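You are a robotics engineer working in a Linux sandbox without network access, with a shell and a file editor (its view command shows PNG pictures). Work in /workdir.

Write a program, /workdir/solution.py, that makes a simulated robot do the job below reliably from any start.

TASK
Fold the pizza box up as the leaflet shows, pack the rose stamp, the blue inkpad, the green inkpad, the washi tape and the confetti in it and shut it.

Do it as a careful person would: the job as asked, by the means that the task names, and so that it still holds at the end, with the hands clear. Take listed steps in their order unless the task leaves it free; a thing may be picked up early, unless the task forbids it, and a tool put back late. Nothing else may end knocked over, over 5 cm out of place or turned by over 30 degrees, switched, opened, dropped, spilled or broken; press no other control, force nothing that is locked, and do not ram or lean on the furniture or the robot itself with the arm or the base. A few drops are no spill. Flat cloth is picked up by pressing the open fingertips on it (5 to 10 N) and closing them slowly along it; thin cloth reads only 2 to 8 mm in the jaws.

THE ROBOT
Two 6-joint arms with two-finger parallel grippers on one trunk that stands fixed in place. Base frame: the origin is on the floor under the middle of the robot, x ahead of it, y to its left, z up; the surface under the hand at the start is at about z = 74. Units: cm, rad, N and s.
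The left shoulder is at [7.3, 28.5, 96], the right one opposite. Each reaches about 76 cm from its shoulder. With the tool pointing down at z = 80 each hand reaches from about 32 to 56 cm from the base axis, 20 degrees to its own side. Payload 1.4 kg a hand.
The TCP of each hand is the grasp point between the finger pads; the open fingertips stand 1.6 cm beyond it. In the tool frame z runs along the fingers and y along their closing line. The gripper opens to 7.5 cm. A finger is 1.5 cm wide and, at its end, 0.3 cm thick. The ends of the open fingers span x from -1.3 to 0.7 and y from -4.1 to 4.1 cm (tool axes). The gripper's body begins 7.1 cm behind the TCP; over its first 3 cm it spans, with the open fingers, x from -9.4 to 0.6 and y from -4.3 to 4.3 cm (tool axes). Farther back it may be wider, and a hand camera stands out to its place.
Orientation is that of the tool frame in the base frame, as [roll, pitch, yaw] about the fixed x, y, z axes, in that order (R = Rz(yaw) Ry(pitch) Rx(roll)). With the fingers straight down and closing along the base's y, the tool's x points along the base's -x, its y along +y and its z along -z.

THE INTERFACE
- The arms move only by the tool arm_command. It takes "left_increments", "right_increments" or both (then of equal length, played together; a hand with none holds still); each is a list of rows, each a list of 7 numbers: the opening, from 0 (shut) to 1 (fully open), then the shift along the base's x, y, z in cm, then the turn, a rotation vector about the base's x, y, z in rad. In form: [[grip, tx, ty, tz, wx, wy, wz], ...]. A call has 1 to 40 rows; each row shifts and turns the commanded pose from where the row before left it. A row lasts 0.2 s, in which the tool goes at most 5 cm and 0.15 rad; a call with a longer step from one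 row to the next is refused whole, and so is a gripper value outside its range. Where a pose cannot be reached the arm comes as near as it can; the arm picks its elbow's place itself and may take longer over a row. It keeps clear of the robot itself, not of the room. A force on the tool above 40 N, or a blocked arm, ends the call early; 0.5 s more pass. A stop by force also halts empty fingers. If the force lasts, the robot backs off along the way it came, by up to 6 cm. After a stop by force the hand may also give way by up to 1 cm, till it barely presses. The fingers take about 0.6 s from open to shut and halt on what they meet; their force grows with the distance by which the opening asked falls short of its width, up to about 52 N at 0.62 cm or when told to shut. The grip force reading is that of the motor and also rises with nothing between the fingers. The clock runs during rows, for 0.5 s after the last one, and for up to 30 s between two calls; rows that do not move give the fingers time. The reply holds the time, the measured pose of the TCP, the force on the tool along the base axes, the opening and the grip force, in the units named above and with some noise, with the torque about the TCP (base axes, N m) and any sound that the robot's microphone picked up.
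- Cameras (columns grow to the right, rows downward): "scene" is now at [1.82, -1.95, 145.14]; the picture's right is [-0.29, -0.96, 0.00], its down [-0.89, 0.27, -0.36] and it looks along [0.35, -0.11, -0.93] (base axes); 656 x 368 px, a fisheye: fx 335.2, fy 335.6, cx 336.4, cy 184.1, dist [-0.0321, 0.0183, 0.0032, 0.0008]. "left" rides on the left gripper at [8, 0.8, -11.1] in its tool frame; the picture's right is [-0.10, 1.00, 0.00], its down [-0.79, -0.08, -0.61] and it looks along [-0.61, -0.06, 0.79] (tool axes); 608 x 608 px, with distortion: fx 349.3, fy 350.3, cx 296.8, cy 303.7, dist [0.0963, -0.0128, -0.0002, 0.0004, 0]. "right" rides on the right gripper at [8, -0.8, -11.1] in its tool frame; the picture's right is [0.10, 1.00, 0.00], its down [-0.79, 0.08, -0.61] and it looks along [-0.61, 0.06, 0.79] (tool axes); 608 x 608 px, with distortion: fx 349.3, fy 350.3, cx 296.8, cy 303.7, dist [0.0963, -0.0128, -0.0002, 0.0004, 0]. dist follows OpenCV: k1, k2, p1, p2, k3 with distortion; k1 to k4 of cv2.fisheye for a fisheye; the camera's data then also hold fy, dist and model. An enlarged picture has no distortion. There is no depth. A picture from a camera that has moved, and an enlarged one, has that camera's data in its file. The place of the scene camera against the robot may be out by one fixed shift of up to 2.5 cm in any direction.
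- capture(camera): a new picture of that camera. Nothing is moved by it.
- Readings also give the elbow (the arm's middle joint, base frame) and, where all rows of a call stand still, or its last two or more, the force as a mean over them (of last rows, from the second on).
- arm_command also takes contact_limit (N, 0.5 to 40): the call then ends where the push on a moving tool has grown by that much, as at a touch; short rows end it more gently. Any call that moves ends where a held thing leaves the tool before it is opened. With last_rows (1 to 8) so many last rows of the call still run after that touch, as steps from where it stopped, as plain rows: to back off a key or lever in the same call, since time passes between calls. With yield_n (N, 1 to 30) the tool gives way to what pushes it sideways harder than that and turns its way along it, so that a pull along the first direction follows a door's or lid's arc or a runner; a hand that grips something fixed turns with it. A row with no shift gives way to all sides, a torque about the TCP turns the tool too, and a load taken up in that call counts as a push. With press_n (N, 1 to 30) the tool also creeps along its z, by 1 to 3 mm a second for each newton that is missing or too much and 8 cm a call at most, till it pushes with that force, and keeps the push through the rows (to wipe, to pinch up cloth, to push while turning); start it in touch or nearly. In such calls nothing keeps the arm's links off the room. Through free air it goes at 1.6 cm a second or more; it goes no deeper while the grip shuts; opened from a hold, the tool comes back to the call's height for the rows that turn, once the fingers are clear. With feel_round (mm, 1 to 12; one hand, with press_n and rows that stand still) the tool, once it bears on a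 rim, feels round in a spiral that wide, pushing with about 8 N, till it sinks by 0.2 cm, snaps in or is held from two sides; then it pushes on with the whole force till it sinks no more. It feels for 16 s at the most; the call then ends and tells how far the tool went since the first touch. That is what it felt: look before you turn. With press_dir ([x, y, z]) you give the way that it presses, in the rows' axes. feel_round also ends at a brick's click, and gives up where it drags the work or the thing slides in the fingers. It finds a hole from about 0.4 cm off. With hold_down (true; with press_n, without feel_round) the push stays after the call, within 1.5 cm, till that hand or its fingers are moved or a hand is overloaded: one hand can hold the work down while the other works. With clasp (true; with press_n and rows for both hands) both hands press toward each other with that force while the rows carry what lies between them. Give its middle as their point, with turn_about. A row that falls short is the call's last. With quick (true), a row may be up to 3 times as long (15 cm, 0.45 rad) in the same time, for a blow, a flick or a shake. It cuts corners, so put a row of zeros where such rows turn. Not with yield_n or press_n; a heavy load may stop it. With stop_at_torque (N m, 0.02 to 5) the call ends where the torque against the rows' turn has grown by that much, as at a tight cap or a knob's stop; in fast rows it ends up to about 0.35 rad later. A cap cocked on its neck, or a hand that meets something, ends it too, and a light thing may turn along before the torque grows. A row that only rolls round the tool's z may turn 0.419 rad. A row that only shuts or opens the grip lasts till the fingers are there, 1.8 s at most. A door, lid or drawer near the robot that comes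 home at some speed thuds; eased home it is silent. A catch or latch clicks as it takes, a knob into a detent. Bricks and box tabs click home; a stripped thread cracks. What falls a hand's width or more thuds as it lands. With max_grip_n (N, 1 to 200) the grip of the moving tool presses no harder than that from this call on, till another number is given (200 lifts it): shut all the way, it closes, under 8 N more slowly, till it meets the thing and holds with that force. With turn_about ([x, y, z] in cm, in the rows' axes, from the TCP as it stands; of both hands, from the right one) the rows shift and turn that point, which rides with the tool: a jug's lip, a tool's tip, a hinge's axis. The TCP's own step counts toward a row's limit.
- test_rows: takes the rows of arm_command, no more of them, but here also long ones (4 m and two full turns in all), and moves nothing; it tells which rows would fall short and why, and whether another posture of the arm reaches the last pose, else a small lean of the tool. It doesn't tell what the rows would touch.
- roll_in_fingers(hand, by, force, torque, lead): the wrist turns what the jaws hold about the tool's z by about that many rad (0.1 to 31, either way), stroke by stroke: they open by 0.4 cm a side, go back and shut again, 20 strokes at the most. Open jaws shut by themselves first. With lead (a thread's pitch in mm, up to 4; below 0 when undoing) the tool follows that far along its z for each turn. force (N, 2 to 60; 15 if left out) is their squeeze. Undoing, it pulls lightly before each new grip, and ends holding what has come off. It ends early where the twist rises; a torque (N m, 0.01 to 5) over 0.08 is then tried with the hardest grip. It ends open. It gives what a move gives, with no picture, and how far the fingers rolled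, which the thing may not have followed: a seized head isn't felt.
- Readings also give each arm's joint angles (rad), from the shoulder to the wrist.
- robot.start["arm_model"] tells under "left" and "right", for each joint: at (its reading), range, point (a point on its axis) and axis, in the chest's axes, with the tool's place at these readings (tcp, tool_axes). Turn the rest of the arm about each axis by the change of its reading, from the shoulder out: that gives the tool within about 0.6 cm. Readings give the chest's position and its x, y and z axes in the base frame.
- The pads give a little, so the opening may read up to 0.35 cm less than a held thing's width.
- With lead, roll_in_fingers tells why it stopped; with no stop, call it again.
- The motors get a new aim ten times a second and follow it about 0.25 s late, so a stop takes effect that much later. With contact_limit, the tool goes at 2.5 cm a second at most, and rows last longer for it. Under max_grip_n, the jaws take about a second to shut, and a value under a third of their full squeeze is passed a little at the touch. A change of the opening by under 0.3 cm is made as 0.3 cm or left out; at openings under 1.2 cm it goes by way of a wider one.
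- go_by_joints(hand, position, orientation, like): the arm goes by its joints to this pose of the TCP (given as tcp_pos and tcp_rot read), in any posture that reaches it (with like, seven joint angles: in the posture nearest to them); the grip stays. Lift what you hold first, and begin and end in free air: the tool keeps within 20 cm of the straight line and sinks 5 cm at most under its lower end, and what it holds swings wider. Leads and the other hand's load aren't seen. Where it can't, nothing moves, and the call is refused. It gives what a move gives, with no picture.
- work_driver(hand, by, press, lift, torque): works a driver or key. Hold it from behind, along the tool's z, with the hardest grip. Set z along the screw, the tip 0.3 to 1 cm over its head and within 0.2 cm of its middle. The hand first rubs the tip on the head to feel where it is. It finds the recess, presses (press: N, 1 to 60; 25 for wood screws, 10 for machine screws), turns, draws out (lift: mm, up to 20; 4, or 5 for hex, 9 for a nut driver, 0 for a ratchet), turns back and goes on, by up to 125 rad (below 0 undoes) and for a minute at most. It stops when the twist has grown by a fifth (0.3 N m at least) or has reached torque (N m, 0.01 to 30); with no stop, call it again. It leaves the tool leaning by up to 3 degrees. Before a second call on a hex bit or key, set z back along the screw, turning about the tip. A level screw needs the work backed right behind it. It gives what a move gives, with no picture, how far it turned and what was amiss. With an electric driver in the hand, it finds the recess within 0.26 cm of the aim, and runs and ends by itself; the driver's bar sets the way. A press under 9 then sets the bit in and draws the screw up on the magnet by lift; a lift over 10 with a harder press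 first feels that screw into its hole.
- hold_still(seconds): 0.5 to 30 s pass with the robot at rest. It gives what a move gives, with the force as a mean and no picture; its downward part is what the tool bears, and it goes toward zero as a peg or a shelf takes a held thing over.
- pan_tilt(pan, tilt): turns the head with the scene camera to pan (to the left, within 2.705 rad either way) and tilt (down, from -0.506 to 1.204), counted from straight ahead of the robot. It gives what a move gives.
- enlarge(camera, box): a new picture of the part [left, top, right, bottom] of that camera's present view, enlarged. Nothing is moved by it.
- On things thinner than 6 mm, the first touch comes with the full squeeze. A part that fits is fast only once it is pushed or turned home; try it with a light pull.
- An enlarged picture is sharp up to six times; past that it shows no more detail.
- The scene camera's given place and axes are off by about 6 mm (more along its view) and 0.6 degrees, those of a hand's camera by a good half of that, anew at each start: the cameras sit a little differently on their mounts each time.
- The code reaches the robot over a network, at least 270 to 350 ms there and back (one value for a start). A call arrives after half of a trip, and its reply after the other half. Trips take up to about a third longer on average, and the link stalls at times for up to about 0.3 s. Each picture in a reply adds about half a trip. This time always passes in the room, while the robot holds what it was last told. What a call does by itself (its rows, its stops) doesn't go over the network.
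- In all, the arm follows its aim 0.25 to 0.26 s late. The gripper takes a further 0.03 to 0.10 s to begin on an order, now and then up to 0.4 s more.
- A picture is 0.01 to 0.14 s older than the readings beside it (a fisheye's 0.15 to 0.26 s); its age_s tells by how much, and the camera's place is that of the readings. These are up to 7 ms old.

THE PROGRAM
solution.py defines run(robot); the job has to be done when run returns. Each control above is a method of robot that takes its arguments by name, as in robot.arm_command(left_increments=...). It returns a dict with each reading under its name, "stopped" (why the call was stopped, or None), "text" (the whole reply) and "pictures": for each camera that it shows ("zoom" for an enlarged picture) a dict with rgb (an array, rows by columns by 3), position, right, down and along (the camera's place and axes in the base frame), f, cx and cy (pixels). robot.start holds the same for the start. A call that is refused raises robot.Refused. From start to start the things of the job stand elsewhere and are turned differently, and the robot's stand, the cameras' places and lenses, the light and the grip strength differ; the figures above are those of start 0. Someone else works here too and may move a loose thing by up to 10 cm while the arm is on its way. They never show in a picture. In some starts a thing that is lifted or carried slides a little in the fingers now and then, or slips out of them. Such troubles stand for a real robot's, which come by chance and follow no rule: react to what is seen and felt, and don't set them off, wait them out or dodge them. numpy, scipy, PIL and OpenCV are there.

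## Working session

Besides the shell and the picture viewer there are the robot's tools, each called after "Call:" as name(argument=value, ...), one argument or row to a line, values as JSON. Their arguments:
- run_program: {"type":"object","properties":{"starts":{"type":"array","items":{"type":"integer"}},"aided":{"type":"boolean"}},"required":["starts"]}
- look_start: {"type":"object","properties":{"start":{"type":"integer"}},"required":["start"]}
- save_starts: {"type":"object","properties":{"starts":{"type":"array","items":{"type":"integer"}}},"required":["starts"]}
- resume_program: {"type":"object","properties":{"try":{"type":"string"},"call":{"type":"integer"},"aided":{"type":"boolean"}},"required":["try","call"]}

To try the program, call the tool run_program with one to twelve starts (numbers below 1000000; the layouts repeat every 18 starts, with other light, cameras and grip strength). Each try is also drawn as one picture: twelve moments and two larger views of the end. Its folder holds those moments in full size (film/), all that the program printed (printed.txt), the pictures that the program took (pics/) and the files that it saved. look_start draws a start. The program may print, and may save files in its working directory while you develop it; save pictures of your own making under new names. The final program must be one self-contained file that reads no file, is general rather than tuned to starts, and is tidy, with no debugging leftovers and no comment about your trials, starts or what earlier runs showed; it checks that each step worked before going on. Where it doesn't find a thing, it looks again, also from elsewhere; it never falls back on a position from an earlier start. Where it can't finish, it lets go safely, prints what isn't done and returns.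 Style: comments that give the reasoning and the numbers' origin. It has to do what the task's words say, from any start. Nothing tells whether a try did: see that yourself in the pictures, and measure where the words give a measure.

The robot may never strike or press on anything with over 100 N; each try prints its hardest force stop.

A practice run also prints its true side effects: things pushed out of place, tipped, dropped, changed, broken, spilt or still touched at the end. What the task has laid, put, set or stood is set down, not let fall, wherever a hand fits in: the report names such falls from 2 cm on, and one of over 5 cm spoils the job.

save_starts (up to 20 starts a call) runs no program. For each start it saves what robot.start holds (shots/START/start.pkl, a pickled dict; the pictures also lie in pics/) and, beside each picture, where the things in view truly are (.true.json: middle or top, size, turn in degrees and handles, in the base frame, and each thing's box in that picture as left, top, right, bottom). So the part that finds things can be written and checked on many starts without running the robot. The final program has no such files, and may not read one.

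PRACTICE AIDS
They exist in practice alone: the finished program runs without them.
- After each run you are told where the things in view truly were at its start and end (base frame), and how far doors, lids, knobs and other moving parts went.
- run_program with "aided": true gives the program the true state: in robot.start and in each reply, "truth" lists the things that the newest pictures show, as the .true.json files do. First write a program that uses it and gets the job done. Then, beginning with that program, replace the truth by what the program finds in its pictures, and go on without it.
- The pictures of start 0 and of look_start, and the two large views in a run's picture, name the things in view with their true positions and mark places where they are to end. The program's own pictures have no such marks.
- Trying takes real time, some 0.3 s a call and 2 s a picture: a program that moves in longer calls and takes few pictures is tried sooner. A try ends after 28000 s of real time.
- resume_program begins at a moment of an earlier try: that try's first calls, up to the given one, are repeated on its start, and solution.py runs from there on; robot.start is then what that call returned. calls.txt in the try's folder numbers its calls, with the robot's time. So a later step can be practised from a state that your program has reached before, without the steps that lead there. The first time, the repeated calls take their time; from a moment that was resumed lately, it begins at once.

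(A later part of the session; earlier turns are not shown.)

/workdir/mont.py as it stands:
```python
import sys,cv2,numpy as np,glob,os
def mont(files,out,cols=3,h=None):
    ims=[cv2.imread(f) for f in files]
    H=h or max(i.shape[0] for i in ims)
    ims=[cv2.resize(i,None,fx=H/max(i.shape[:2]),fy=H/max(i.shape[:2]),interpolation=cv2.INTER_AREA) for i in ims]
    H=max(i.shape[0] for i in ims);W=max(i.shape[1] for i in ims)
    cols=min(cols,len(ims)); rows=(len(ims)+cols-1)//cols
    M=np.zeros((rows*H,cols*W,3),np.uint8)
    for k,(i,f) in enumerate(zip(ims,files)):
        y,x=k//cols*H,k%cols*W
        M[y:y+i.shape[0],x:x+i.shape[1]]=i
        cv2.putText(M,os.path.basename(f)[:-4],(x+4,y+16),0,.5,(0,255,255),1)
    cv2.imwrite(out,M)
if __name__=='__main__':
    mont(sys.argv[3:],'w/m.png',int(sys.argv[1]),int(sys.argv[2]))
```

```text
truly, parts that move: pizza box left side turns from 90 (shut) to 0 (open) degrees: -0 at the start, -0 to 139.7 on the way, 89.6 at the end; pizza box left front ear turns from 90 (shut) to 0 (open) degrees: -0 at the start, -7.7 to 167.3 on the way, 89.6 at the end; pizza box front wall turns from 90 (shut) to 0 (open) degrees: -0 at the start, -3.2 to 90.5 on the way, 89.5 at the end; pizza box wall top turns from 90 (shut) to 0 (open) degrees: -0 at the start, -0.4 to 97.6 on the way, 83.9 at the end; pizza box left back ear turns from 90 (shut) to 0 (open) degrees: 0 at the start, -7.6 to 167.7 on the way, 89.5 at the end; pizza box inner wall turns from 90 (shut) to 0 (open) degrees: -0 at the start, -0 to 105.9 on the way, 95.2 at the end; pizza box back wall turns from 90 (shut) to 0 (open) degrees: -0 at the start, -0.8 to 90.5 on the way, 87.8 at the end; pizza box right side turns from 90 (shut) to 0 (open) degrees: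 -0 at the start, -0 to 140 on the way, 89.3 at the end
the box is folded, packed and shut

start 137: the program ran to its end; ended at 1288 s after 673 calls; force stops 0; side effects: none; picture: runs/108_start137/film.png
truly, at the start (base frame, cm): pizza box middle [33.0, 9.3, 74.1], turned -5.0 degrees; rose stamp middle [34.0, -28.1, 75.4], turned 88.0 degrees; pizza box inside top [33.0, 9.4, 74.2], turned -5.0 degrees; blue inkpad middle [26.8, -27.4, 75.3], turned 79.0 degrees; green inkpad middle [27.7, -20.3, 75.3], turned 86.0 degrees; washi tape middle [34.9, -21.1, 75.3], turned 83.0 degrees; confetti middle [41.6, -25.7, 75.4], turned 83.0 degrees; pizza box front wall middle [32.1, -0.4, 74.1], turned to -0.0 degrees (shut 90.0, open 0.0); pizza box wall top middle [31.8, -3.2, 74.1], turned to -0.0 degrees (shut 90.0, open 0.0); pizza box left front ear middle [21.4, 0.6, 74.1], turned to -0.0 degrees (shut 90.0, open 0.0); pizza box inner wall middle [31.5, -6.0, 74.1], turned to -0.0 degrees (shut 90.0, open 0.0); pizza box left side middle [22.3, 10.3, 74.1], turned to -0.0 degrees (shut 90.0, open 0.0); pizza box right front ear middle [42.7, -1.4, 74.1], turned to -0.0 degrees (shut 90.0, open 0.0); pizza box right side middle [43.6, 8.2, 74.1], turned to -0.0 degrees (shut 90.0, open 0.0); pizza box back wall middle [33.9, 18.9, 74.1], turned to -0.0 degrees (shut 90.0, open 0.0); pizza box left back ear middle [23.2, 19.8, 74.1], turned to 0.0 degrees (shut 90.0, open 0.0)
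truly, at the end (base frame, cm): pizza box middle [37.7, 4.4, 74.1], turned -2.0 degrees; folded cream t-shirt middle [51.2, -50.5, 77.1], turned -89.0 degrees; gift goods tray middle [34.5, -24.8, 74.6], turned 83.0 degrees; folded cream t-shirt middle [51.5, -50.1, 75.0], turned -91.0 degrees
truly, parts that move: pizza box front wall turns from 90 (shut) to 0 (open) degrees: -0 at the start, -3.2 to 90.5 on the way, 89.5 at the end; pizza box wall top turns from 90 (shut) to 0 (open) degrees: -0 at the start, -0.4 to 97.3 on the way, 84 at the end; pizza box left front ear turns from 90 (shut) to 0 (open) degrees: -0 at the start, -10.5 to 167.4 on the way, 89.6 at the end; pizza box inner wall turns from 90 (shut) to 0 (open) degrees: -0 at the start, -0 to 103.2 on the way, 95.2 at the end; pizza box left side turns from 90 (shut) to 0 (open) degrees: -0 at the start, -0 to 141 on the way, 89.4 at the end; pizza box right front ear turns from 90 (shut) to 0 (open) degrees: -0 at the start, -6.2 to 165.3 on the way, 89.6 at the end; pizza box right side turns from 90 (shut) to 0 (open) degrees: -0 at the start, -0 to 139 on the way, 90 at the end; pizza box back wall turns from 90 (shut) to 0 (open) degrees: -0 at the start, -1.3 to 90.5 on the way, 87.7 at the end
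the box is folded, packed and shut

start 128: the program ran to its end; ended at 1592 s after 712 calls; force stops 0; side effects: none; picture: runs/108_start128/film.png
truly, at the start (base frame, cm): pizza box middle [45.4, 16.0, 74.1], turned 22.0 degrees; rose stamp middle [49.9, -10.6, 75.4], turned -85.0 degrees; pizza box inside top [45.4, 16.2, 74.2], turned 22.0 degrees; blue inkpad middle [57.1, -10.4, 75.3], turned -94.0 degrees; green inkpad middle [57.1, -17.6, 75.3], turned -87.0 degrees; washi tape middle [49.9, -17.7, 75.3], turned -90.0 degrees; confetti middle [42.7, -13.9, 75.4], turned -90.0 degrees; pizza box left side middle [35.5, 12.0, 74.1], turned to -0.0 degrees (shut 90.0, open 0.0); pizza box left back ear middle [31.9, 20.9, 74.1], turned to 0.0 degrees (shut 90.0, open 0.0); gift goods tray middle [49.9, -14.0, 74.6], turned -90.0 degrees; pizza box left front ear middle [39.2, 3.0, 74.1], turned to -0.0 degrees (shut 90.0, open 0.0); pizza box back wall middle [41.8, 25.0, 74.1], turned to -0.0 degrees (shut 90.0, open 0.0); pizza box left lid wing middle [29.2, 30.1, 74.1], turned to 0.0 degrees (shut 90.0, open 0.0); pizza box front wall middle [49.1, 7.1, 74.1], turned to -0.0 degrees (shut 90.0, open 0.0); pizza box lid middle [38.3, 33.5, 74.1], turned to 0.0 degrees (shut 90.0, open 0.0); pizza box wall top middle [50.1, 4.4, 74.1], turned to -0.0 degrees (shut 90.0, open 0.0)
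truly, at the end (base frame, cm): pizza box middle [39.1, 7.5, 74.1], turned -1.0 degrees; rose stamp middle [38.9, 10.1, 75.2], turned -92.0 degrees; pizza box inside top [39.1, 7.6, 74.2], turned -1.0 degrees; blue inkpad middle [44.9, 5.2, 75.2], turned 16.0 degrees; green inkpad middle [57.1, -17.6, 75.3], turned -87.0 degrees; washi tape middle [49.9, -17.7, 75.3], turned -90.0 degrees; confetti middle [42.7, -13.9, 75.4], turned -90.0 degrees; pizza box lid flap middle [39.5, 31.3, 85.1], turned to 43.3 degrees (shut 90.0, open 0.0); pizza box left lid wing middle [31.7, 24.3, 81.7], turned to 91.2 degrees (shut 90.0, open 0.0); pizza box lid middle [39.4, 24.8, 79.9], turned to -0.2 degrees (shut 90.0, open 0.0); pizza box right lid wing middle [47.1, 24.0, 81.7], turned to 90.2 degrees (shut 90.0, open 0.0); folded cream t-shirt middle [61.2, -45.5, 77.1], turned -89.0 degrees; pizza box left back ear middle [33.8, 14.4, 76.7], turned to 88.9 degrees (shut 90.0, open 0.0); pizza box back wall middle [39.2, 16.8, 75.4], turned to 29.3 degrees (shut 90.0, open 0.0); folded cream t-shirt middle [61.5, -45.1, 75.0], turned -91.0 degrees
truly, parts that move: pizza box left side turns from 90 (shut) to 0 (open) degrees: -0 at the start, -0 to 141.7 on the way, 89.2 at the end; pizza box left back ear turns from 90 (shut) to 0 (open) degrees: 0 at the start, -11.6 to 166.9 on the way, 88.9 at the end; pizza box left front ear turns from 90 (shut) to 0 (open) degrees: -0 at the start, -11.6 to 166.8 on the way, 89.6 at the end; pizza box back wall turns from 90 (shut) to 0 (open) degrees: -0 at the start, -1.3 to 82.2 on the way, 29.3 at the end; pizza box left lid wing turns from 90 (shut) to 0 (open) degrees: 0 at the start, 0 to 166.3 on the way, 91.2 at the end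; pizza box front wall turns from 90 (shut) to 0 (open) degrees: -0 at the start, -2.7 to 90.4 on the way, 89.5 at the end; pizza box lid turns from 90 (shut) to 0 (open) degrees: 0 at the start, -1.3 to 0.7 on the way, -0.2 at the end; pizza box wall top turns from 90 (shut) to 0 (open) degrees: -0 at the start, -0.3 to 97.4 on the way, 83.8 at the end
trying again: stopped in row 3 (left hand): the arm was blocked (hand on something outside); the commanded pose is now the measured one
trying again: stopped in row 13 (right hand): the held thing left the tool; the commanded pose is now the measured one
trying again: the blue inkpad is not to be seen
trying again: the blue inkpad is not to be seen
trying again: the blue inkpad is not to be seen
trying again: the blue inkpad is not to be seen
trying again: the blue inkpad is not to be seen
trying again: the blue inkpad is not to be seen
trying again: the blue inkpad is not to be seen
the blue inkpad can't be packed; not done: packing, shutting the lid

start 131: the program ran to its end; ended at 1406 s after 707 calls; force stops 0; side effects: none; picture: runs/108_start131/film.png
truly, at the start (base frame, cm): pizza box middle [37.0, 19.5, 74.1], turned 3.0 degrees; rose stamp middle [45.7, -8.8, 75.4], turned -82.0 degrees; pizza box inside top [37.0, 19.7, 74.2], turned 3.0 degrees; blue inkpad middle [52.9, -8.3, 75.3], turned -91.0 degrees; green inkpad middle [53.2, -15.5, 75.3], turned -84.0 degrees; washi tape middle [46.0, -15.9, 75.3], turned -87.0 degrees; confetti middle [38.7, -12.6, 75.4], turned -87.0 degrees; pizza box left front ear middle [26.8, 9.2, 74.1], turned to -0.0 degrees (shut 90.0, open 0.0); pizza box front wall middle [37.5, 9.9, 74.1], turned to -0.0 degrees (shut 90.0, open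 0.0); pizza box wall top middle [37.7, 7.0, 74.1], turned to -0.0 degrees (shut 90.0, open 0.0); pizza box left side middle [26.3, 18.9, 74.1], turned to -0.0 degrees (shut 90.0, open 0.0); pizza box inner wall middle [37.8, 4.2, 74.1], turned to -0.0 degrees (shut 90.0, open 0.0); pizza box right front ear middle [48.2, 10.4, 74.1], turned to -0.0 degrees (shut 90.0, open 0.0); pizza box left back ear middle [25.8, 28.5, 74.1], turned to 0.0 degrees (shut 90.0, open 0.0); pizza box back wall middle [36.4, 29.1, 74.1], turned to -0.0 degrees (shut 90.0, open 0.0); pizza box right side middle [47.7, 20.1, 74.1], turned to -0.0 degrees (shut 90.0, open 0.0)
truly, at the end (base frame, cm): pizza box middle [38.7, 4.2, 74.1], turned -3.0 degrees; blue inkpad middle [34.0, 6.9, 75.2], turned -3.0 degrees; folded cream t-shirt middle [56.2, -40.5, 77.1], turned -89.0 degrees; folded cream t-shirt middle [56.5, -40.1, 75.0], turned -91.0 degrees
truly, parts that move: pizza box left front ear turns from 90 (shut) to 0 (open) degrees: -0 at the start, -9.2 to 166.1 on the way, 89.6 at the end; pizza box front wall turns from 90 (shut) to 0 (open) degrees: -0 at the start, -2.8 to 90.5 on the way, 89.5 at the end; pizza box wall top turns from 90 (shut) to 0 (open) degrees: -0 at the start, -0.3 to 97 on the way, 83.9 at the end; pizza box left side turns from 90 (shut) to 0 (open) degrees: -0 at the start, -0 to 140.4 on the way, 89.6 at the end; pizza box inner wall turns from 90 (shut) to 0 (open) degrees: -0 at the start, -0.1 to 108.3 on the way, 95.2 at the end; pizza box right front ear turns from 90 (shut) to 0 (open) degrees: -0 at the start, -6.2 to 164.7 on the way, 89.6 at the end; pizza box left back ear turns from 90 (shut) to 0 (open) degrees: 0 at the start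, -9.2 to 168.4 on the way, 89.5 at the end; pizza box back wall turns from 90 (shut) to 0 (open) degrees: -0 at the start, -1.1 to 90.5 on the way, 87.8 at the end
the box is folded, packed and shut

start 132: the program ran to its end; ended at 1492 s after 778 calls; force stops 2, the hardest at 40 N; side effects: none; picture: runs/108_start132/film.png
truly, at the start (base frame, cm): pizza box middle [38.0, 16.1, 74.1], turned 6.0 degrees; rose stamp middle [31.5, -21.0, 75.4], turned -8.0 degrees; pizza box inside top [38.0, 16.2, 74.2], turned 6.0 degrees; blue inkpad middle [32.9, -14.0, 75.3], turned -16.0 degrees; green inkpad middle [39.9, -15.6, 75.3], turned -9.0 degrees; washi tape middle [38.4, -22.6, 75.3], turned -13.0 degrees; confetti middle [33.2, -28.8, 75.4], turned -13.0 degrees; gift goods tray middle [34.8, -21.8, 74.6], turned -13.0 degrees; pizza box left front ear middle [28.4, 5.3, 74.1], turned to -0.0 degrees (shut 90.0, open 0.0); pizza box left side middle [27.3, 15.0, 74.1], turned to -0.0 degrees (shut 90.0, open 0.0); pizza box wall top middle [39.3, 3.6, 74.1], turned to -0.0 degrees (shut 90.0, open 0.0); pizza box front wall middle [39.0, 6.5, 74.1], turned to -0.0 degrees (shut 90.0, open 0.0); pizza box inner wall middle [39.6, 0.8, 74.1], turned to -0.0 degrees (shut 90.0, open 0.0); folded cream t-shirt middle [51.2, -50.5, 77.1], turned -89.0 degrees; folded cream t-shirt middle [51.5, -50.1, 75.0], turned -91.0 degrees; pizza box left back ear middle [26.4, 24.5, 74.1], turned to 0.0 degrees (shut 90.0, open 0.0)
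truly, at the end (base frame, cm): pizza box middle [37.1, 3.4, 74.1], turned 0.0 degrees; folded cream t-shirt middle [51.2, -50.5, 77.1], turned -89.0 degrees; folded cream t-shirt middle [51.5, -50.1, 75.0], turned -91.0 degrees; gift goods tray middle [34.8, -21.8, 74.6], turned -13.0 degrees
truly, parts that move: pizza box left front ear turns from 90 (shut) to 0 (open) degrees: -0 at the start, -8.8 to 167.7 on the way, 89.6 at the end; pizza box left side turns from 90 (shut) to 0 (open) degrees: -0 at the start, -0 to 140.2 on the way, 89.6 at the end; pizza box wall top turns from 90 (shut) to 0 (open) degrees: -0 at the start, -0.4 to 97.7 on the way, 83.8 at the end; pizza box front wall turns from 90 (shut) to 0 (open) degrees: -0 at the start, -1 to 90.5 on the way, 89.5 at the end; pizza box inner wall turns from 90 (shut) to 0 (open) degrees: -0 at the start, -0 to 110.8 on the way, 95.3 at the end; pizza box left back ear turns from 90 (shut) to 0 (open) degrees: 0 at the start, -8.7 to 167.8 on the way, 89.5 at the end; pizza box lid flap turns from 90 (shut) to 0 (open) degrees: 0 at the start, 0 to 135.7 on the way, 85.2 at the end; pizza box left lid wing turns from 90 (shut) to 0 (open) degrees: 0 at the start, 0 to 159.3 on the way, 88 at the end
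trying again: stopped in row 1 (left hand): the force on the tool passed its limit at 40 N (the readings are from after the stop); the commanded pose is now the measured one
trying again: the jaws missed the card
trying again: stopped in row 7 (left hand): the arm was blocked (hand on something outside); the commanded pose is now the measured one
trying again: the jaws missed the card
trying again: stopped in row 6 (right hand): the force on the tool passed its limit at 40 N (the readings are from after the stop); the commanded pose is now the measured one
trying again: the green inkpad is no longer where it was
the box is folded, packed and shut

start 133: the program ran to its end; ended at 1771 s after 816 calls; force stops 3, the hardest at 40 N; side effects: none; picture: runs/108_start133/film.png
truly, at the start (base frame, cm): pizza box middle [46.5, 17.4, 74.1], turned 5.0 degrees; rose stamp middle [54.4, -11.2, 75.4], turned -120.0 degrees; pizza box inside top [46.5, 17.5, 74.2], turned 5.0 degrees; blue inkpad middle [60.4, -15.2, 75.3], turned -129.0 degrees; green inkpad middle [56.2, -21.1, 75.3], turned -122.0 degrees; washi tape middle [50.3, -17.0, 75.3], turned -125.0 degrees; confetti middle [46.5, -9.8, 75.4], turned -125.0 degrees; pizza box left side middle [35.8, 16.4, 74.1], turned to -0.0 degrees (shut 90.0, open 0.0); pizza box left front ear middle [36.7, 6.8, 74.1], turned to -0.0 degrees (shut 90.0, open 0.0); pizza box left back ear middle [35.0, 26.0, 74.1], turned to 0.0 degrees (shut 90.0, open 0.0); pizza box front wall middle [47.4, 7.8, 74.1], turned to -0.0 degrees (shut 90.0, open 0.0); pizza box wall top middle [47.6, 4.9, 74.1], turned to -0.0 degrees (shut 90.0, open 0.0); pizza box inner wall middle [47.9, 2.1, 74.1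], turned to -0.0 degrees (shut 90.0, open 0.0); pizza box back wall middle [45.6, 27.0, 74.1], turned to -0.0 degrees (shut 90.0, open 0.0); pizza box left lid wing middle [35.1, 35.6, 74.1], turned to 0.0 degrees (shut 90.0, open 0.0); pizza box right side middle [57.2, 18.4, 74.1], turned to -0.0 degrees (shut 90.0, open 0.0)
truly, at the end (base frame, cm): pizza box middle [39.0, 5.3, 74.1], turned -4.0 degrees; rose stamp middle [39.8, 8.4, 75.2], turned -93.0 degrees; pizza box inside top [39.0, 5.4, 74.2], turned -4.0 degrees; blue inkpad middle [35.0, 6.5, 75.2], turned -94.0 degrees; green inkpad middle [40.0, 3.3, 75.2], turned -95.0 degrees; washi tape middle [39.6, 3.0, 77.0], turned -8.0 degrees; confetti middle [46.7, -10.7, 75.4], turned -125.0 degrees; pizza box lid flap middle [40.8, 29.1, 85.0], turned to 43.0 degrees (shut 90.0, open 0.0); pizza box left lid wing middle [32.6, 22.6, 81.7], turned to 91.5 degrees (shut 90.0, open 0.0); pizza box lid middle [40.4, 22.6, 79.8], turned to -0.4 degrees (shut 90.0, open 0.0); pizza box right lid wing middle [48.0, 21.4, 81.7], turned to 91.0 degrees (shut 90.0, open 0.0); pizza box left back ear middle [34.2, 12.5, 76.7], turned to 88.6 degrees (shut 90.0, open 0.0); pizza box back wall middle [39.7, 14.6, 75.4], turned to 28.9 degrees (shut 90.0, open 0.0)
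truly, parts that move: pizza box left side turns from 90 (shut) to 0 (open) degrees: -0 at the start, -0 to 140 on the way, 88.8 at the end; pizza box left front ear turns from 90 (shut) to 0 (open) degrees: -0 at the start, -8.3 to 166.3 on the way, 89.9 at the end; pizza box left back ear turns from 90 (shut) to 0 (open) degrees: 0 at the start, -8.3 to 168.2 on the way, 88.6 at the end; pizza box front wall turns from 90 (shut) to 0 (open) degrees: -0 at the start, -2.8 to 90.5 on the way, 89.5 at the end; pizza box wall top turns from 90 (shut) to 0 (open) degrees: -0 at the start, -0.3 to 97.7 on the way, 83.7 at the end; pizza box inner wall turns from 90 (shut) to 0 (open) degrees: -0 at the start, -0 to 108.6 on the way, 95.5 at the end; pizza box back wall turns from 90 (shut) to 0 (open) degrees: -0 at the start, -0.8 to 82.6 on the way, 28.9 at the end; pizza box left lid wing turns from 90 (shut) to 0 (open) degrees: 0 at the start, 0 to 166 on the way, 91.5 at the end
trying again: stopped in row 8 (left hand): the force on the tool passed its limit at 40 N (the readings are from after the stop); the commanded pose is now the measured one
trying again: stopped in row 1 (left hand): the force on the tool passed its limit at 40 N (the readings are from after the stop); the commanded pose is now the measured one
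trying again: stopped in row 5 (right hand): the force on the tool passed its limit at 40 N (the readings are from after the stop); the commanded pose is now the measured one
trying again: the washi tape has come down on something
trying again: the green inkpad is not to be seen
trying again: the green inkpad is not to be seen
trying again: the green inkpad is not to be seen
trying again: the green inkpad is not to be seen
trying again: the green inkpad is not to be seen
trying again: the green inkpad is not to be seen
trying again: the green inkpad is not to be seen
the green inkpad can't be packed; not done: packing, shutting the lid
```

```bash
cd /workdir; cat src/k_goods.py; ls runs/108_start128/pics | tail -60 | tr '\n' ' '; echo; ls runs/108_start133/pics | tail -70 | tr '\n' ' '
```

```text
# ---------------------------------------------------------------- the goods

# Sizes as pictures show them: width, height, how far down its colour reaches, and the hole of a ring.
# Its colour is a direction from white (degrees, give or take) and a range of distances in the plane
# of log(red / green) and log(blue / green), with the table's colour taken as grey.
Good = namedtuple("Good", "name square width height coloured hole hue give strength")
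GOODS = (
    Good("rose stamp", True, 4.0, 2.0, 2.0, 0.0, -59, 19, (0.1, 0.4)),
    Good("blue inkpad", True, 3.2, 1.9, 1.0, 0.0, 122, 26, (0.12, 2.0)),
    Good("green inkpad", True, 3.2, 1.9, 1.0, 0.0, -150, 22, (0.15, 2.0)),
    Good("washi tape", False, 4.2, 1.8, 1.8, 2.7, 17, 15, (0.18, 0.72)),
    Good("confetti", False, 3.6, 2.0, 0.8, 0.0, -83, 16, (0.3, 1.2)),
)
WHITE = 0.08  # log(red / green) of white, for the table is a little bluish

# Where one of the goods stands: the middle of its underside, and its turn (rad).
Sighting = namedtuple("Sighting", "foot yaw score")


def footprint(good, yaw=0.0, width=None):
    """Points round one of the goods, from its middle."""
    angles = np.arange(24) * math.pi / 12
    ring = np.c_[np.cos(angles), np.sin(angles), np.zeros(24)]
    if good.square:
        ring /= np.abs(ring).max(1, keepdims=True)
    return ring @ turn(yaw * UP).T * (width or good.width) / 2


def good_points(good, sighting):
    """Points on the top and round the waist of one of the goods."""
    ring = sighting.foot + footprint(good, sighting.yaw)
    top = np.vstack([ring, (ring[::3] + sighting.foot) / 2, sighting.foot]) + good.height * UP
    return np.vstack([top, ring + good.height / 2 * UP])


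def likeness(good, tone):
    """From 0 to 1, how much these colours, as shares of the table's, are that of one of the goods."""
    red, green, blue = np.moveaxis(np.log(tone + 0.02), -1, 0)
    tint = (red - green - WHITE + 1j * (blue - green)) * np.exp(-1j * math.radians(good.hue))
    low, high = good.strength
    margins = ((good.give - np.abs(np.angle(tint, deg=True))) / 6,
               (np.abs(tint) - low) / 0.05, (high - np.abs(tint)) / 0.08)
    return np.clip(0.5 + np.minimum.reduce(margins), 0, 1)


def find_good(good, view, table, shape, middle, reach, cell):
    """Look for one of the goods within some reach of a point on the level on which it may stand.

    The picture is laid flat on the level of its top. The best place is where its outline, with the
    sides that this camera sees, holds most of its colour and has least of it round about."""
    steps = np.arange(-reach - 4, reach + 4.01, cell)
    top = np.asarray(middle) + good.height * UP
    grid = top + corners(steps, steps, (0,))
    pixels = view.project(grid).reshape(len(steps), -1, 2)
    open_to_view = (shape.hits(view.p, grid).min(1) > -0.3) & (table.lookup(table.inside, grid) > 1)
    shown = view.shows(pixels) & open_to_view.reshape(len(steps), -1)
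    flat = cv2.remap(cv2.GaussianBlur(view.rgb, (0, 0), 0.8), pixels.astype(np.float32), None, cv2.INTER_LINEAR)
    like = (likeness(good, flat / table.colour(view)) * shown).astype(np.float32)
    half = int(4 / cell)

    def stencil(points):
        rays = points - view.p
        level = (view.p + rays * (top[2] - view.p[2]) / rays[:, 2:] - top)[:, 1::-1] / cell + half
        hull = cv2.convexHull(np.round(8 * level + 3.5).astype(np.int32))
        return cv2.resize(cv2.fillConvexPoly(np.zeros((16 * half + 8,) * 2, np.float32), hull, 1), (2 * half + 1,) * 2,
                          interpolation=cv2.INTER_AREA)

    def prism(yaw, width):
        ring = top + footprint(good, yaw, width)
        return stencil(np.vstack([ring, ring - good.coloured * UP]))

    def mean_in(mask):
        """What is hidden counts for nothing, but a glimpse can't stand for the whole."""
        seen = cv2.filter2D(shown.astype(np.float32), -1, mask, borderType=cv2.BORDER_CONSTANT)
        return cv2.filter2D(like, -1, mask, borderType=cv2.BORDER_CONSTANT) / np.maximum(seen, 0.7 * mask.sum())

    best = Sighting(None, 0.0, -np.inf)
    for yaw in np.radians(np.arange(0, 90, 30 * cell)) if good.square else [0.0]:
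        body = prism(yaw, good.width) - (stencil(top + footprint(good, 0, good.hole)) if good.hole else 0)
        score = (mean_in(body) - mean_in(prism(yaw, good.width + 1.4) - body))[half:-half, half:-half]
        row, column = np.unravel_index(score.argmax(), score.shape)
        if score.max() > best.score:
            best = Sighting(middle + np.array([steps[half + row], steps[half + column], 0]), yaw, float(score.max()))
    return best


class Packer(Closer):
    """Sets the goods down in the box, side by side."""

    # For each of the goods: its place (u, v), and whether the jaws close along u there. So laid out
    # they are 1 cm or more apart and from the wings and flap, and each has room for the fingers.
    BERTHS = dict(zip(GOODS, ((-0.3, 3.0, True), (-4.9, 2.5, False), (-4.9, -2.3, False),
                              (0.6, -2.4, True), (4.8, 1.2, False))))
    CARRY = 6.8  # the walls are 5.2 cm high
    FOUND = 0.3  # the goods score 0.5 to 0.95, the pink shirt and all else under 0.25

    def __init__(self, robot):
        super().__init__(robot)
        self.stock = {}

    def in_frame(self, points):
        """The u and v of these points."""
        return ((points - in_box(self.belief.place, 0, 0)) @ turn(self.belief.place[2] * UP))[..., :2]

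    def is_inside(self, points, margin=0.0):
        """Whether all these points lie over the box's bottom, so far from its side walls and front."""
        u, v = self.in_frame(np.atleast_2d(points)).T
        return (np.abs(u) < 8.05 - margin).all() and (v > margin - 6.4).all() and (v < 7).all()

    def on_floor(self, point):
        """The point under another on the box's bottom, on the tray or on the table."""
        on_tray = self.table.lookup(self.table.free, [point])[0] < -1
        return np.array([*point[:2], TABLE + (CARD if self.is_inside(point) else TRAY_FLOOR if on_tray else 0)])

    def sight(self, good, view, near, reach):
        """Find one of the goods roughly, then to a millimetre; None if it isn't there."""
        shape = self.belief.shape()
        rough = find_good(good, view, self.table, shape, self.on_floor(near), reach, CELL)
        found = find_good(good, view, self.table, shape, self.on_floor(rough.foot), 1.2, 0.1)
        return found if found.score > self.FOUND else None

    def take_stock(self):
        """Look from the head for all the goods, and then more closely."""
        self.inspect()
        view, middle = self.overview(), np.array([45.0, 0, TABLE])
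        rough = {good: find_good(good, view, self.table, self.belief.shape(), middle, 42, CELL) for good in GOODS}
        rough = {good: found.foot for good, found in rough.items() if found.score > self.FOUND - 0.1}
        view = self.close_up(np.vstack([foot + corners((-8, 8), (-8, 8), (0,)) for foot in [middle, *rough.values()]]))
        self.belief.camera(view, "scene", self.posture)
        self.stock = {good: found for good, foot in rough.items() if (found := self.sight(good, view, foot, 1))}
        self.note("stock", *[(good.name[:5], found.foot[:2], found.score) for good, found in self.stock.items()])

    def seek(self, good):
        """The box may hide a thing from the head, so the hands look round it and into it."""
        for hand, roll in (("right", 0), ("left", 0), ("right", 70), ("left", -70), ("right", -70), ("left", 70)):
            self.look_round(hand, roll)
            view = self.picture(hand)
            self.belief.camera(view, hand, self.posture)
            found = self.sight(good, view, in_box(self.belief.place, 0, 0), 30)
            self.park(hand)
            if found:
                self.stock[good] = found
                return
        raise Trouble(f"the {good.name} is not to be seen")

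    def is_packed(self, good, margin):
        found = self.stock.get(good)
        return found is not None and self.is_inside(found.foot + footprint(good, found.yaw), margin)

    @staticmethod
    def beside(foot, heading, lean, gap, height=0.4):
        """The fingers' ends are on both sides of a thing, so far over its foot. The camera's side
        points to a heading (rad), and the hand leans that way."""
        camera = turn(heading * UP)[:, 0]
        tip = foot + (height + 0.6 * abs(sin(lean))) * UP - 0.6 * sin(lean) * camera
        return Pose(tip, axes(-cos(lean) * UP - sin(lean) * camera, camera), gap)

    def plan(self, good):
        """The hand and its lean, its heading at the pick, and its place (u, v) and heading in the box."""
        place, found = self.belief.place, self.stock[good]
        others = np.vstack([NOTHING] + [good_points(*entry) for entry in self.stock.items() if entry[0] != good])
        card = self.belief.shape().points()
        near = np.vstack([others, card[card[:, 2] > TABLE + 1.5]])
        self.clutter = self.table.points[self.table.points[:, 2] > TABLE + 3]

        def ease(hand, foot, heading, lean, slack):
            pose = self.beside(foot, heading, lean, good.width + slack)
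            return min(self.ease(hand, [pose, raised(pose, self.CARRY)]), clearance(*pose[:3], near) / 5)

        @lru_cache(maxsize=None)
        def pick(hand, lean):
            headings = found.yaw + np.radians(np.arange(0, 360, 90 if good.square else 30))
            return max((ease(hand, found.foot, heading, lean, 2), heading) for heading in headings)

        def free(spot):
            ring = in_box(place, *spot) + footprint(good, place[2], good.width + 1)
            polygon = ring[:, :2].astype(np.float32)
            return self.is_inside(ring, 0.5) and all(
                cv2.pointPolygonTest(polygon, tuple(p), False) < 0 for p in others[:, :2])

        *berth, along_u = self.BERTHS[good]
        spots = sorted(berth + corners(*[np.arange(-15, 16) * 0.7] * 2, (0,))[:, :2],
                       key=lambda s: np.linalg.norm(s - berth))
        ways = ((90, -90), (0, 180))[::1 if along_u else -1]
        hands = ("right", "left") if self.belief.angle("lid") < 22 else ("right",)  # the left can't cross a raised lid
        options = [(hand, lean, spot, math.radians(heading)) for headings in ways
                   for spot in list(filter(free, spots))[:20] or [berth]
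                   for lean in (0, -12, 12, -24, 24, -32, 32) for hand in hands for heading in headings]
        hand, lean, spot, heading = first_good(options, lambda o: min(
            pick(*o[:2])[0] / 2, ease(o[0], in_box(place, *o[2], CARD), place[2] + o[3], o[1], 0.8)), 0.04)
        self.clutter = np.vstack([self.clutter, others])
        self.note("plan", good.name, hand, lean, spot, math.degrees(heading), pick(hand, lean), LAST_EASE[0])
        return hand, lean, pick(hand, lean)[1], spot, heading

    def pick_up(self, good, hand, lean, heading):
        """Look at one of the goods from just above, feel for the level on which it stands, and lift it."""
        def pose(found, gap, height):
            spin = (found.yaw - heading + math.pi / 4) % (math.pi / 2) - math.pi / 4 if good.square else 0
            return self.beside(found.foot, heading + spin, lean, gap, height)

        def sight():
            view.p, view.R = camera
            self.belief.camera(view, hand, postures)
            found = self.sight(good, view, self.stock[good].foot, 4)
            if found is None or np.linalg.norm(found.foot - self.stock[good].foot) > 3:
                raise Trouble(f"the {good.name} is no longer where it was")
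            self.note("sight", found.foot - self.stock[good].foot, math.degrees(found.yaw), found.score)
            return found

        wide = good.width + 2
        self.travel(hand, pose(self.stock[good], WIDE, 6), squeeze=40)
        self.trim(hand)
        view = self.picture(hand)
        camera, postures = (view.p, view.R), dict(self.posture)
        found = sight()
        self.move(hand, pose(found, wide, 3.4), step=2)
        self.land(hand, pose(found, wide, 0)._replace(force=-4 * UP))
        self.move(hand, pose(found, wide, 0.5))
        found = sight()  # the same picture tells more now that its height is known
        self.move(hand, pose(found, wide, 0.4), hold=1)
        gap = self.grip(hand, 0, 15, hold=6)
        self.note("grip", gap)
        if gap < 1.5:
            raise Trouble(f"the jaws missed the {good.name}")
        self.carrying = True
        self.move(hand, pose(found, 0, 1.4), pose(found, 0, 0.4 + self.CARRY), step=2)

    def put_down(self, good, hand, lean, spot, heading):
        """Carry the thing over the walls, lower it till the bottom bears it and only then let go."""
        def pose(gap, height):
            place = self.belief.place
            return self.beside(in_box(place, *spot, CARD), place[2] + heading, lean, gap, height)

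        self.hover(hand, lambda: pose(0, 0.4 + self.CARRY), squeeze=15)
        width = self.posture[hand].gap
        if width < 1.5:
            raise Trouble(f"the {good.name} has slipped out")
        self.move(hand, pose(0, 1.6), step=1.5)
        self.move(hand, pose(0, 0.4)._replace(force=-2 * UP), step=0.4, hold=1)
        off = self.pose(hand).tip - pose(0, 0.4).tip
        self.note("down", off, width)
        if off[2] > 1.2:
            raise Trouble(f"the {good.name} has come down on something")
        self.carrying = False
        self.move(hand, pose(0, 0.3 + off[2]))
        self.move(hand, pose(width + 0.9, 0.3 + off[2]), hold=4)
        self.move(hand, pose(width + 0.9, 0.4 + self.CARRY), step=2)
        self.belief.loosen(0.3, 1)

    def pack(self):
        """Pack the goods in their order, looking each time at where they all are."""
        self.map_table()
        tries = dict.fromkeys(GOODS, 0)
        while True:
            self.take_stock()
            # One that lies in the way of a wing or the flap is moved, but that isn't worth many tries.
            good = next((good for good in GOODS if not self.is_packed(good, 0.5 if tries[good] < 3 else -0.5)), None)
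            if good is None:
                self.clutter = self.table.points
                return
            tries[good] += 1
            if tries[good] > 8:
                raise GiveUp(f"the {good.name} can't be packed")
            try:
                self.settle(*self.NEAR_GOODS)
                if good not in self.stock:
                    self.seek(good)
                hand, lean, heading, *berth = self.plan(good)
                self.pick_up(good, hand, lean, heading)
                self.put_down(good, hand, lean, *berth)
            except Trouble as trouble:
                self.carrying = False
                self.recover(trouble)
698_zoom.json 698_zoom.png 699_scene.json 699_scene.png 700_zoom.json 700_zoom.png 702_right.json 702_right.png 705_left.json 705_left.png 708_right.json 708_right.png 712_left.json 712_left.png 715_right.json 715_right.png 718_left.json 718_left.png 721_zoom.json 721_zoom.png 722_scene.json 722_scene.png 723_zoom.json 723_zoom.png 725_right.json 725_right.png 728_left.json 728_left.png 731_right.json 731_right.png 734_left.json 734_left.png 737_right.json 737_right.png 740_left.json 740_left.png 743_zoom.json 743_zoom.png 744_scene.json 744_scene.png 745_zoom.json 745_zoom.png 747_right.json 747_right.png 750_left.json 750_left.png 753_right.json 753_right.png 756_left.json 756_left.png 759_right.json 759_right.png 763_left.json 763_left.png 766_zoom.json 766_zoom.png 767_scene.json 767_scene.png 768_zoom.json 768_zoom.png 
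786_left.json 786_left.png 789_right.json 789_right.png 792_left.json 792_left.png 795_right.json 795_right.png 798_left.json 798_left.png 802_zoom.json 802_zoom.png 803_scene.json 803_scene.png 804_zoom.json 804_zoom.png 806_right.json 806_right.png 809_left.json 809_left.png 813_right.json 813_right.png 816_left.json 816_left.png 819_right.json 819_right.png 822_left.json 822_left.png 825_zoom.json 825_zoom.png 826_scene.json 826_scene.png 827_zoom.json 827_zoom.png 829_right.json 829_right.png 832_left.json 832_left.png 835_right.json 835_right.png 838_left.json 838_left.png 841_right.json 841_right.png 844_left.json 844_left.png 847_zoom.json 847_zoom.png 848_scene.json 848_scene.png 849_zoom.json 849_zoom.png 851_right.json 851_right.png 854_left.json 854_left.png 857_right.json 857_right.png 860_left.json 860_left.png 863_right.json 863_right.png 866_left.json 866_left.png 869_zoom.json 869_zoom.png 870_scene.json 870_scene.png 871_zoom.json 871_zoom.png 
```

View /workdir/runs/108_start128/film.png

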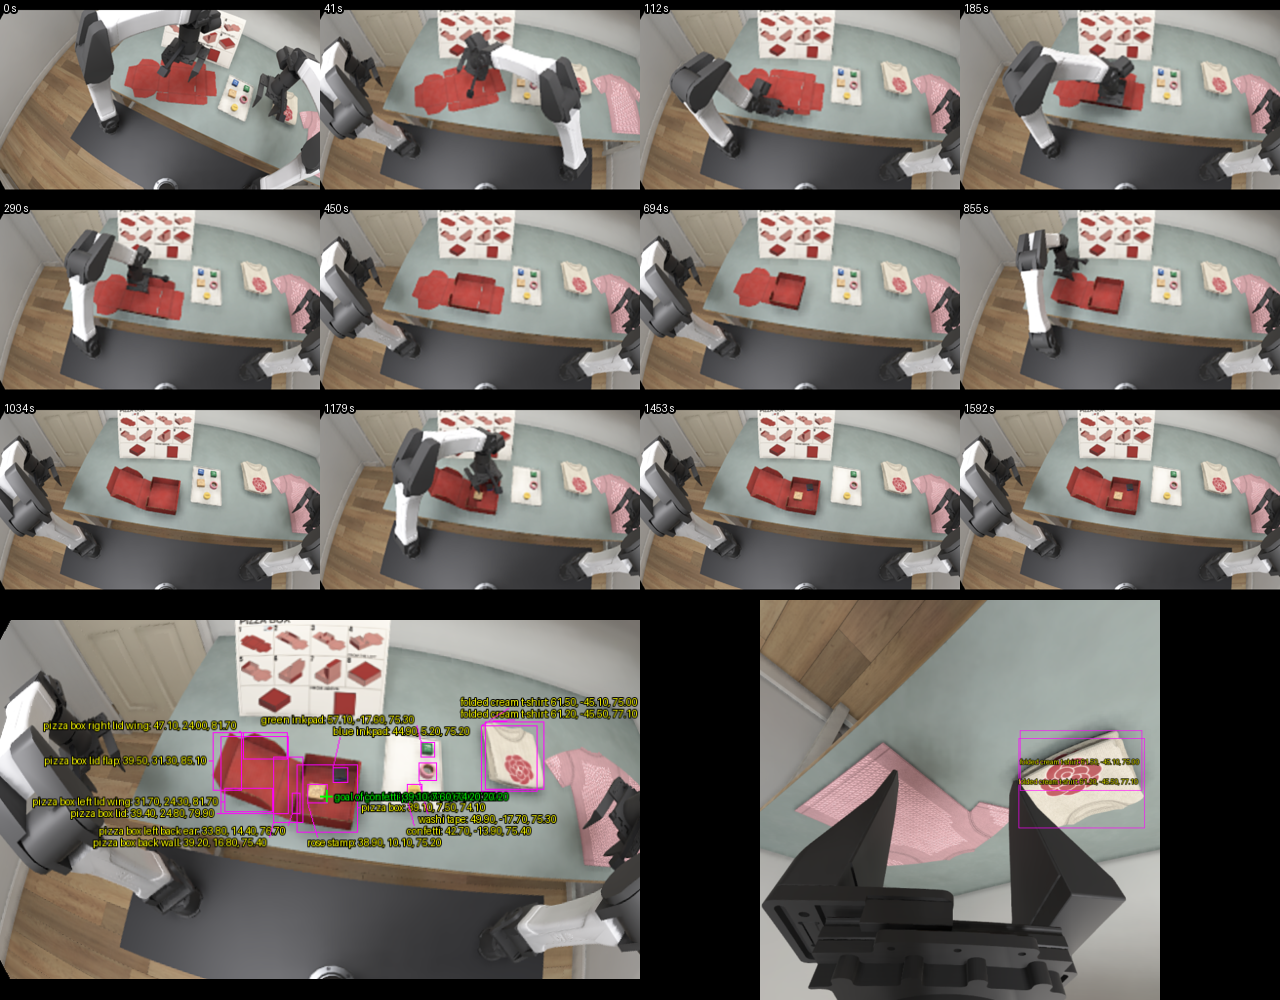

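```bash
cd /workdir && python mont.py 3 520 runs/108_start128/pics/768_zoom.png runs/108_start128/pics/747_right.png runs/108_start128/pics/750_left.png runs/108_start133/pics/871_zoom.png runs/108_start133/pics/851_right.png runs/108_start133/pics/854_left.png; ls runs/108_start128/pics/*.png | sed 's/.*\///' | awk -F_ '$1>540 && $1<640' | tr '\n' ' '; echo;  ls runs/108_start133/pics/*.png | sed 's/.*\///' | awk -F_ '$1>620 && $1<730' | tr '\n' ' '
```

```text
547_right.png 554_left.png 564_zoom.png 565_scene.png 567_zoom.png 568_scene.png 569_zoom.png 571_right.png 582_right.png 590_zoom.png 591_scene.png 592_zoom.png 594_right.png 608_zoom.png 609_scene.png 610_zoom.png 612_right.png 615_left.png 618_right.png 621_left.png 624_right.png 627_left.png 631_zoom.png 632_scene.png 633_zoom.png 635_right.png 638_left.png 
621_zoom.png 622_scene.png 624_zoom.png 625_scene.png 626_zoom.png 629_right.png 639_right.png 646_zoom.png 647_scene.png 648_zoom.png 650_right.png 660_right.png 667_zoom.png 668_scene.png 669_zoom.png 672_right.png 683_right.png 690_zoom.png 691_scene.png 692_zoom.png 695_right.png 705_right.png 712_zoom.png 713_scene.png 714_zoom.png 716_right.png 719_left.png 722_right.png 725_left.png 728_right.png 
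```

View /workdir/w/m.png

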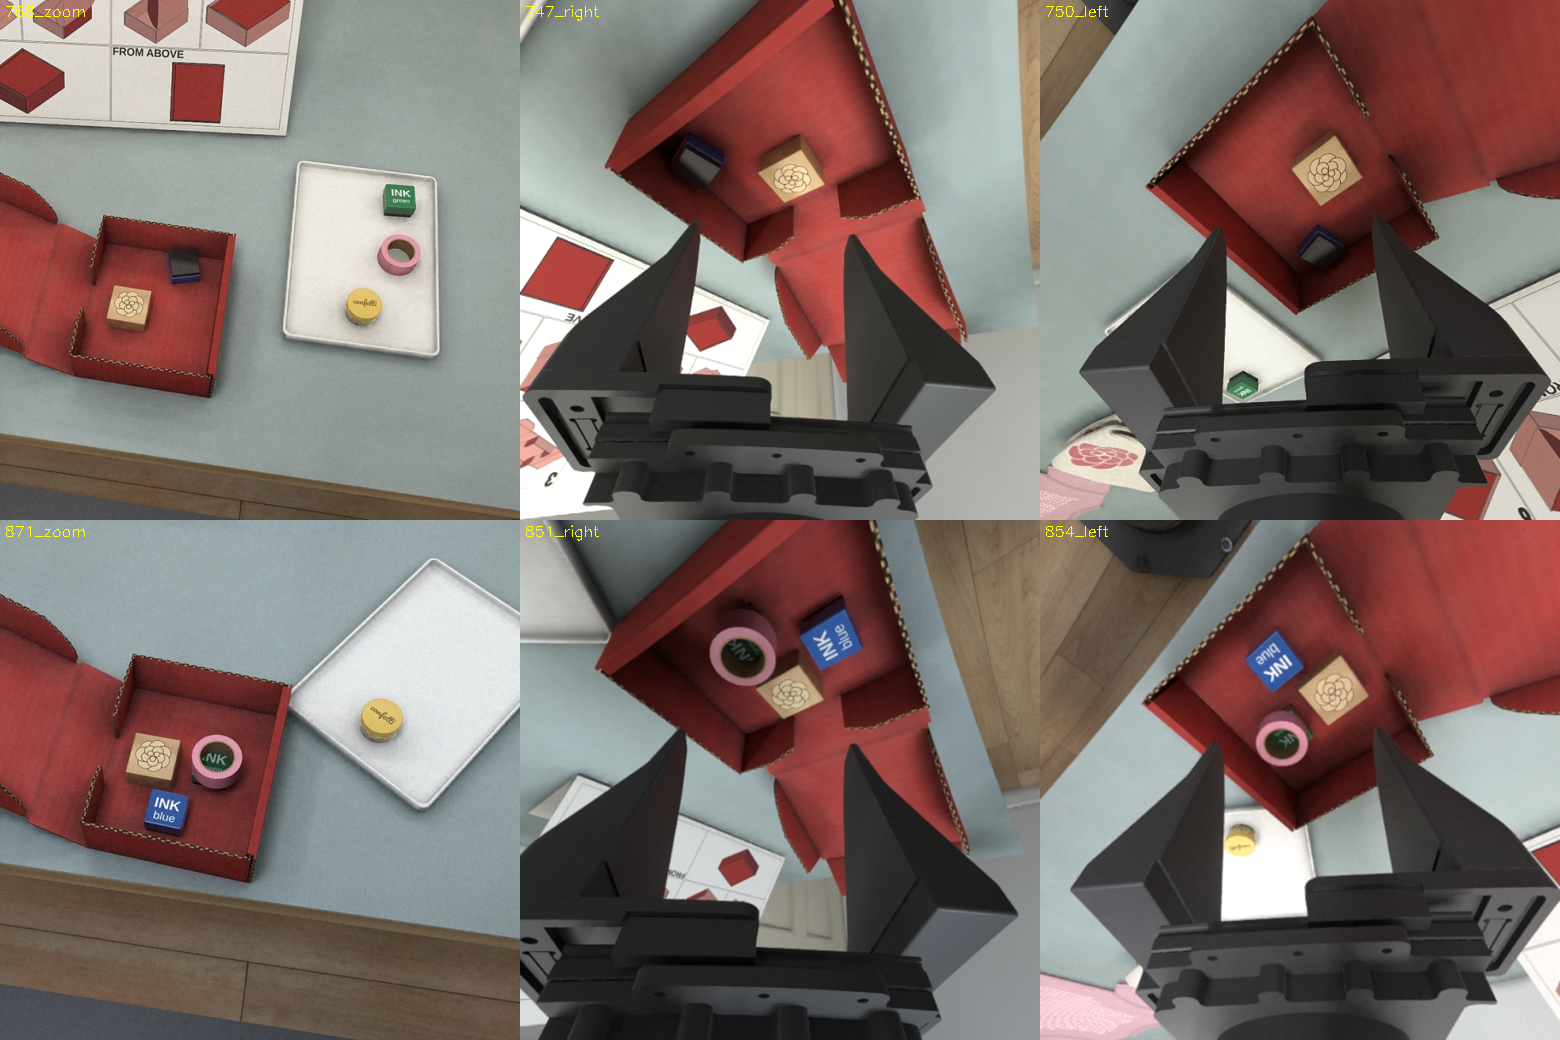

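```bash
cd /workdir && P=runs/108_start133/pics; python mont.py 4 390 $P/626_zoom.png $P/629_right.png $P/639_right.png $P/648_zoom.png $P/650_right.png $P/660_right.png $P/669_zoom.png $P/672_right.png $P/683_right.png $P/692_zoom.png $P/695_right.png $P/705_right.png; cat src/l_run.py; grep -n "NEAR_GOODS" src/*.py
```

```text
# ---------------------------------------------------------------- the job

class Job(Packer):
    """The steps in the leaflet's order. Each does what is still missing, so it can be begun anew."""

    def find_blank(self):
        self.survey(swing=180)
        self.get_bearings()
        self.survey()

    def fold_sides(self):
        """The side walls need stand at 78 degrees only; the front wall's lock draws them upright."""
        for name in self.sides_by_reach(self.belief.place[0]):
            self.crease(name, 78)

    def fold_ears(self):
        for name in ("earBL", "earBR", "earFL", "earFR"):
            self.fold_ear(name)

    def shut(self):
        """Shut the lid; where that fails, see first that the goods still lie as they should."""
        for _ in range(5):
            try:
                self.shut_lid()
            except Trouble as trouble:
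                self.recover(trouble)
            if self.is_shut():
                return
            if self.belief.angle("back") < 75:
                self.pack()
                self.settle(*self.NEAR_GOODS)
        raise GiveUp("the lid doesn't stay shut")

    def see_through(self, step):
        """Do a step; after a trouble that it can't mend by itself, look at everything anew and begin it again."""
        self.shy = 0.0
        for tries in range(4):
            try:
                if tries:
                    self.survey()
                return step()
            except (Trouble, self.robot.Refused) as trouble:
                self.recover(trouble)
        raise GiveUp("the trouble keeps coming back")

    def retire(self):
        self.let_go()
        try:
            self.park(*HANDS)
        except Trouble as trouble:
            print(f"while taking the hands away: {trouble}")


def run(robot):
    job = Job(robot)
    steps = {"finding the box": job.find_blank, "the side walls": job.fold_sides, "the ears": job.fold_ears,
             "the front wall": job.fold_front, "the wings, flap and back wall": job.fold_back,
             "packing": job.pack, "shutting the lid": job.shut}
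    for count, step in enumerate(steps.values()):
        try:
            job.see_through(step)
        except GiveUp as reason:
            job.retire()
            print(f"{reason}; not done: {', '.join(list(steps)[count:])}")
            return
    print("the box is folded, packed and shut")
src/j_lid.py:15:    NEAR_GOODS = (38.5, 6)  # the right hand reaches all over the box's bottom only up to y = 12
src/j_lid.py:63:            self.settle(*self.NEAR_GOODS)
src/k_goods.py:265:                self.settle(*self.NEAR_GOODS)
src/l_run.py:33:                self.settle(*self.NEAR_GOODS)
```

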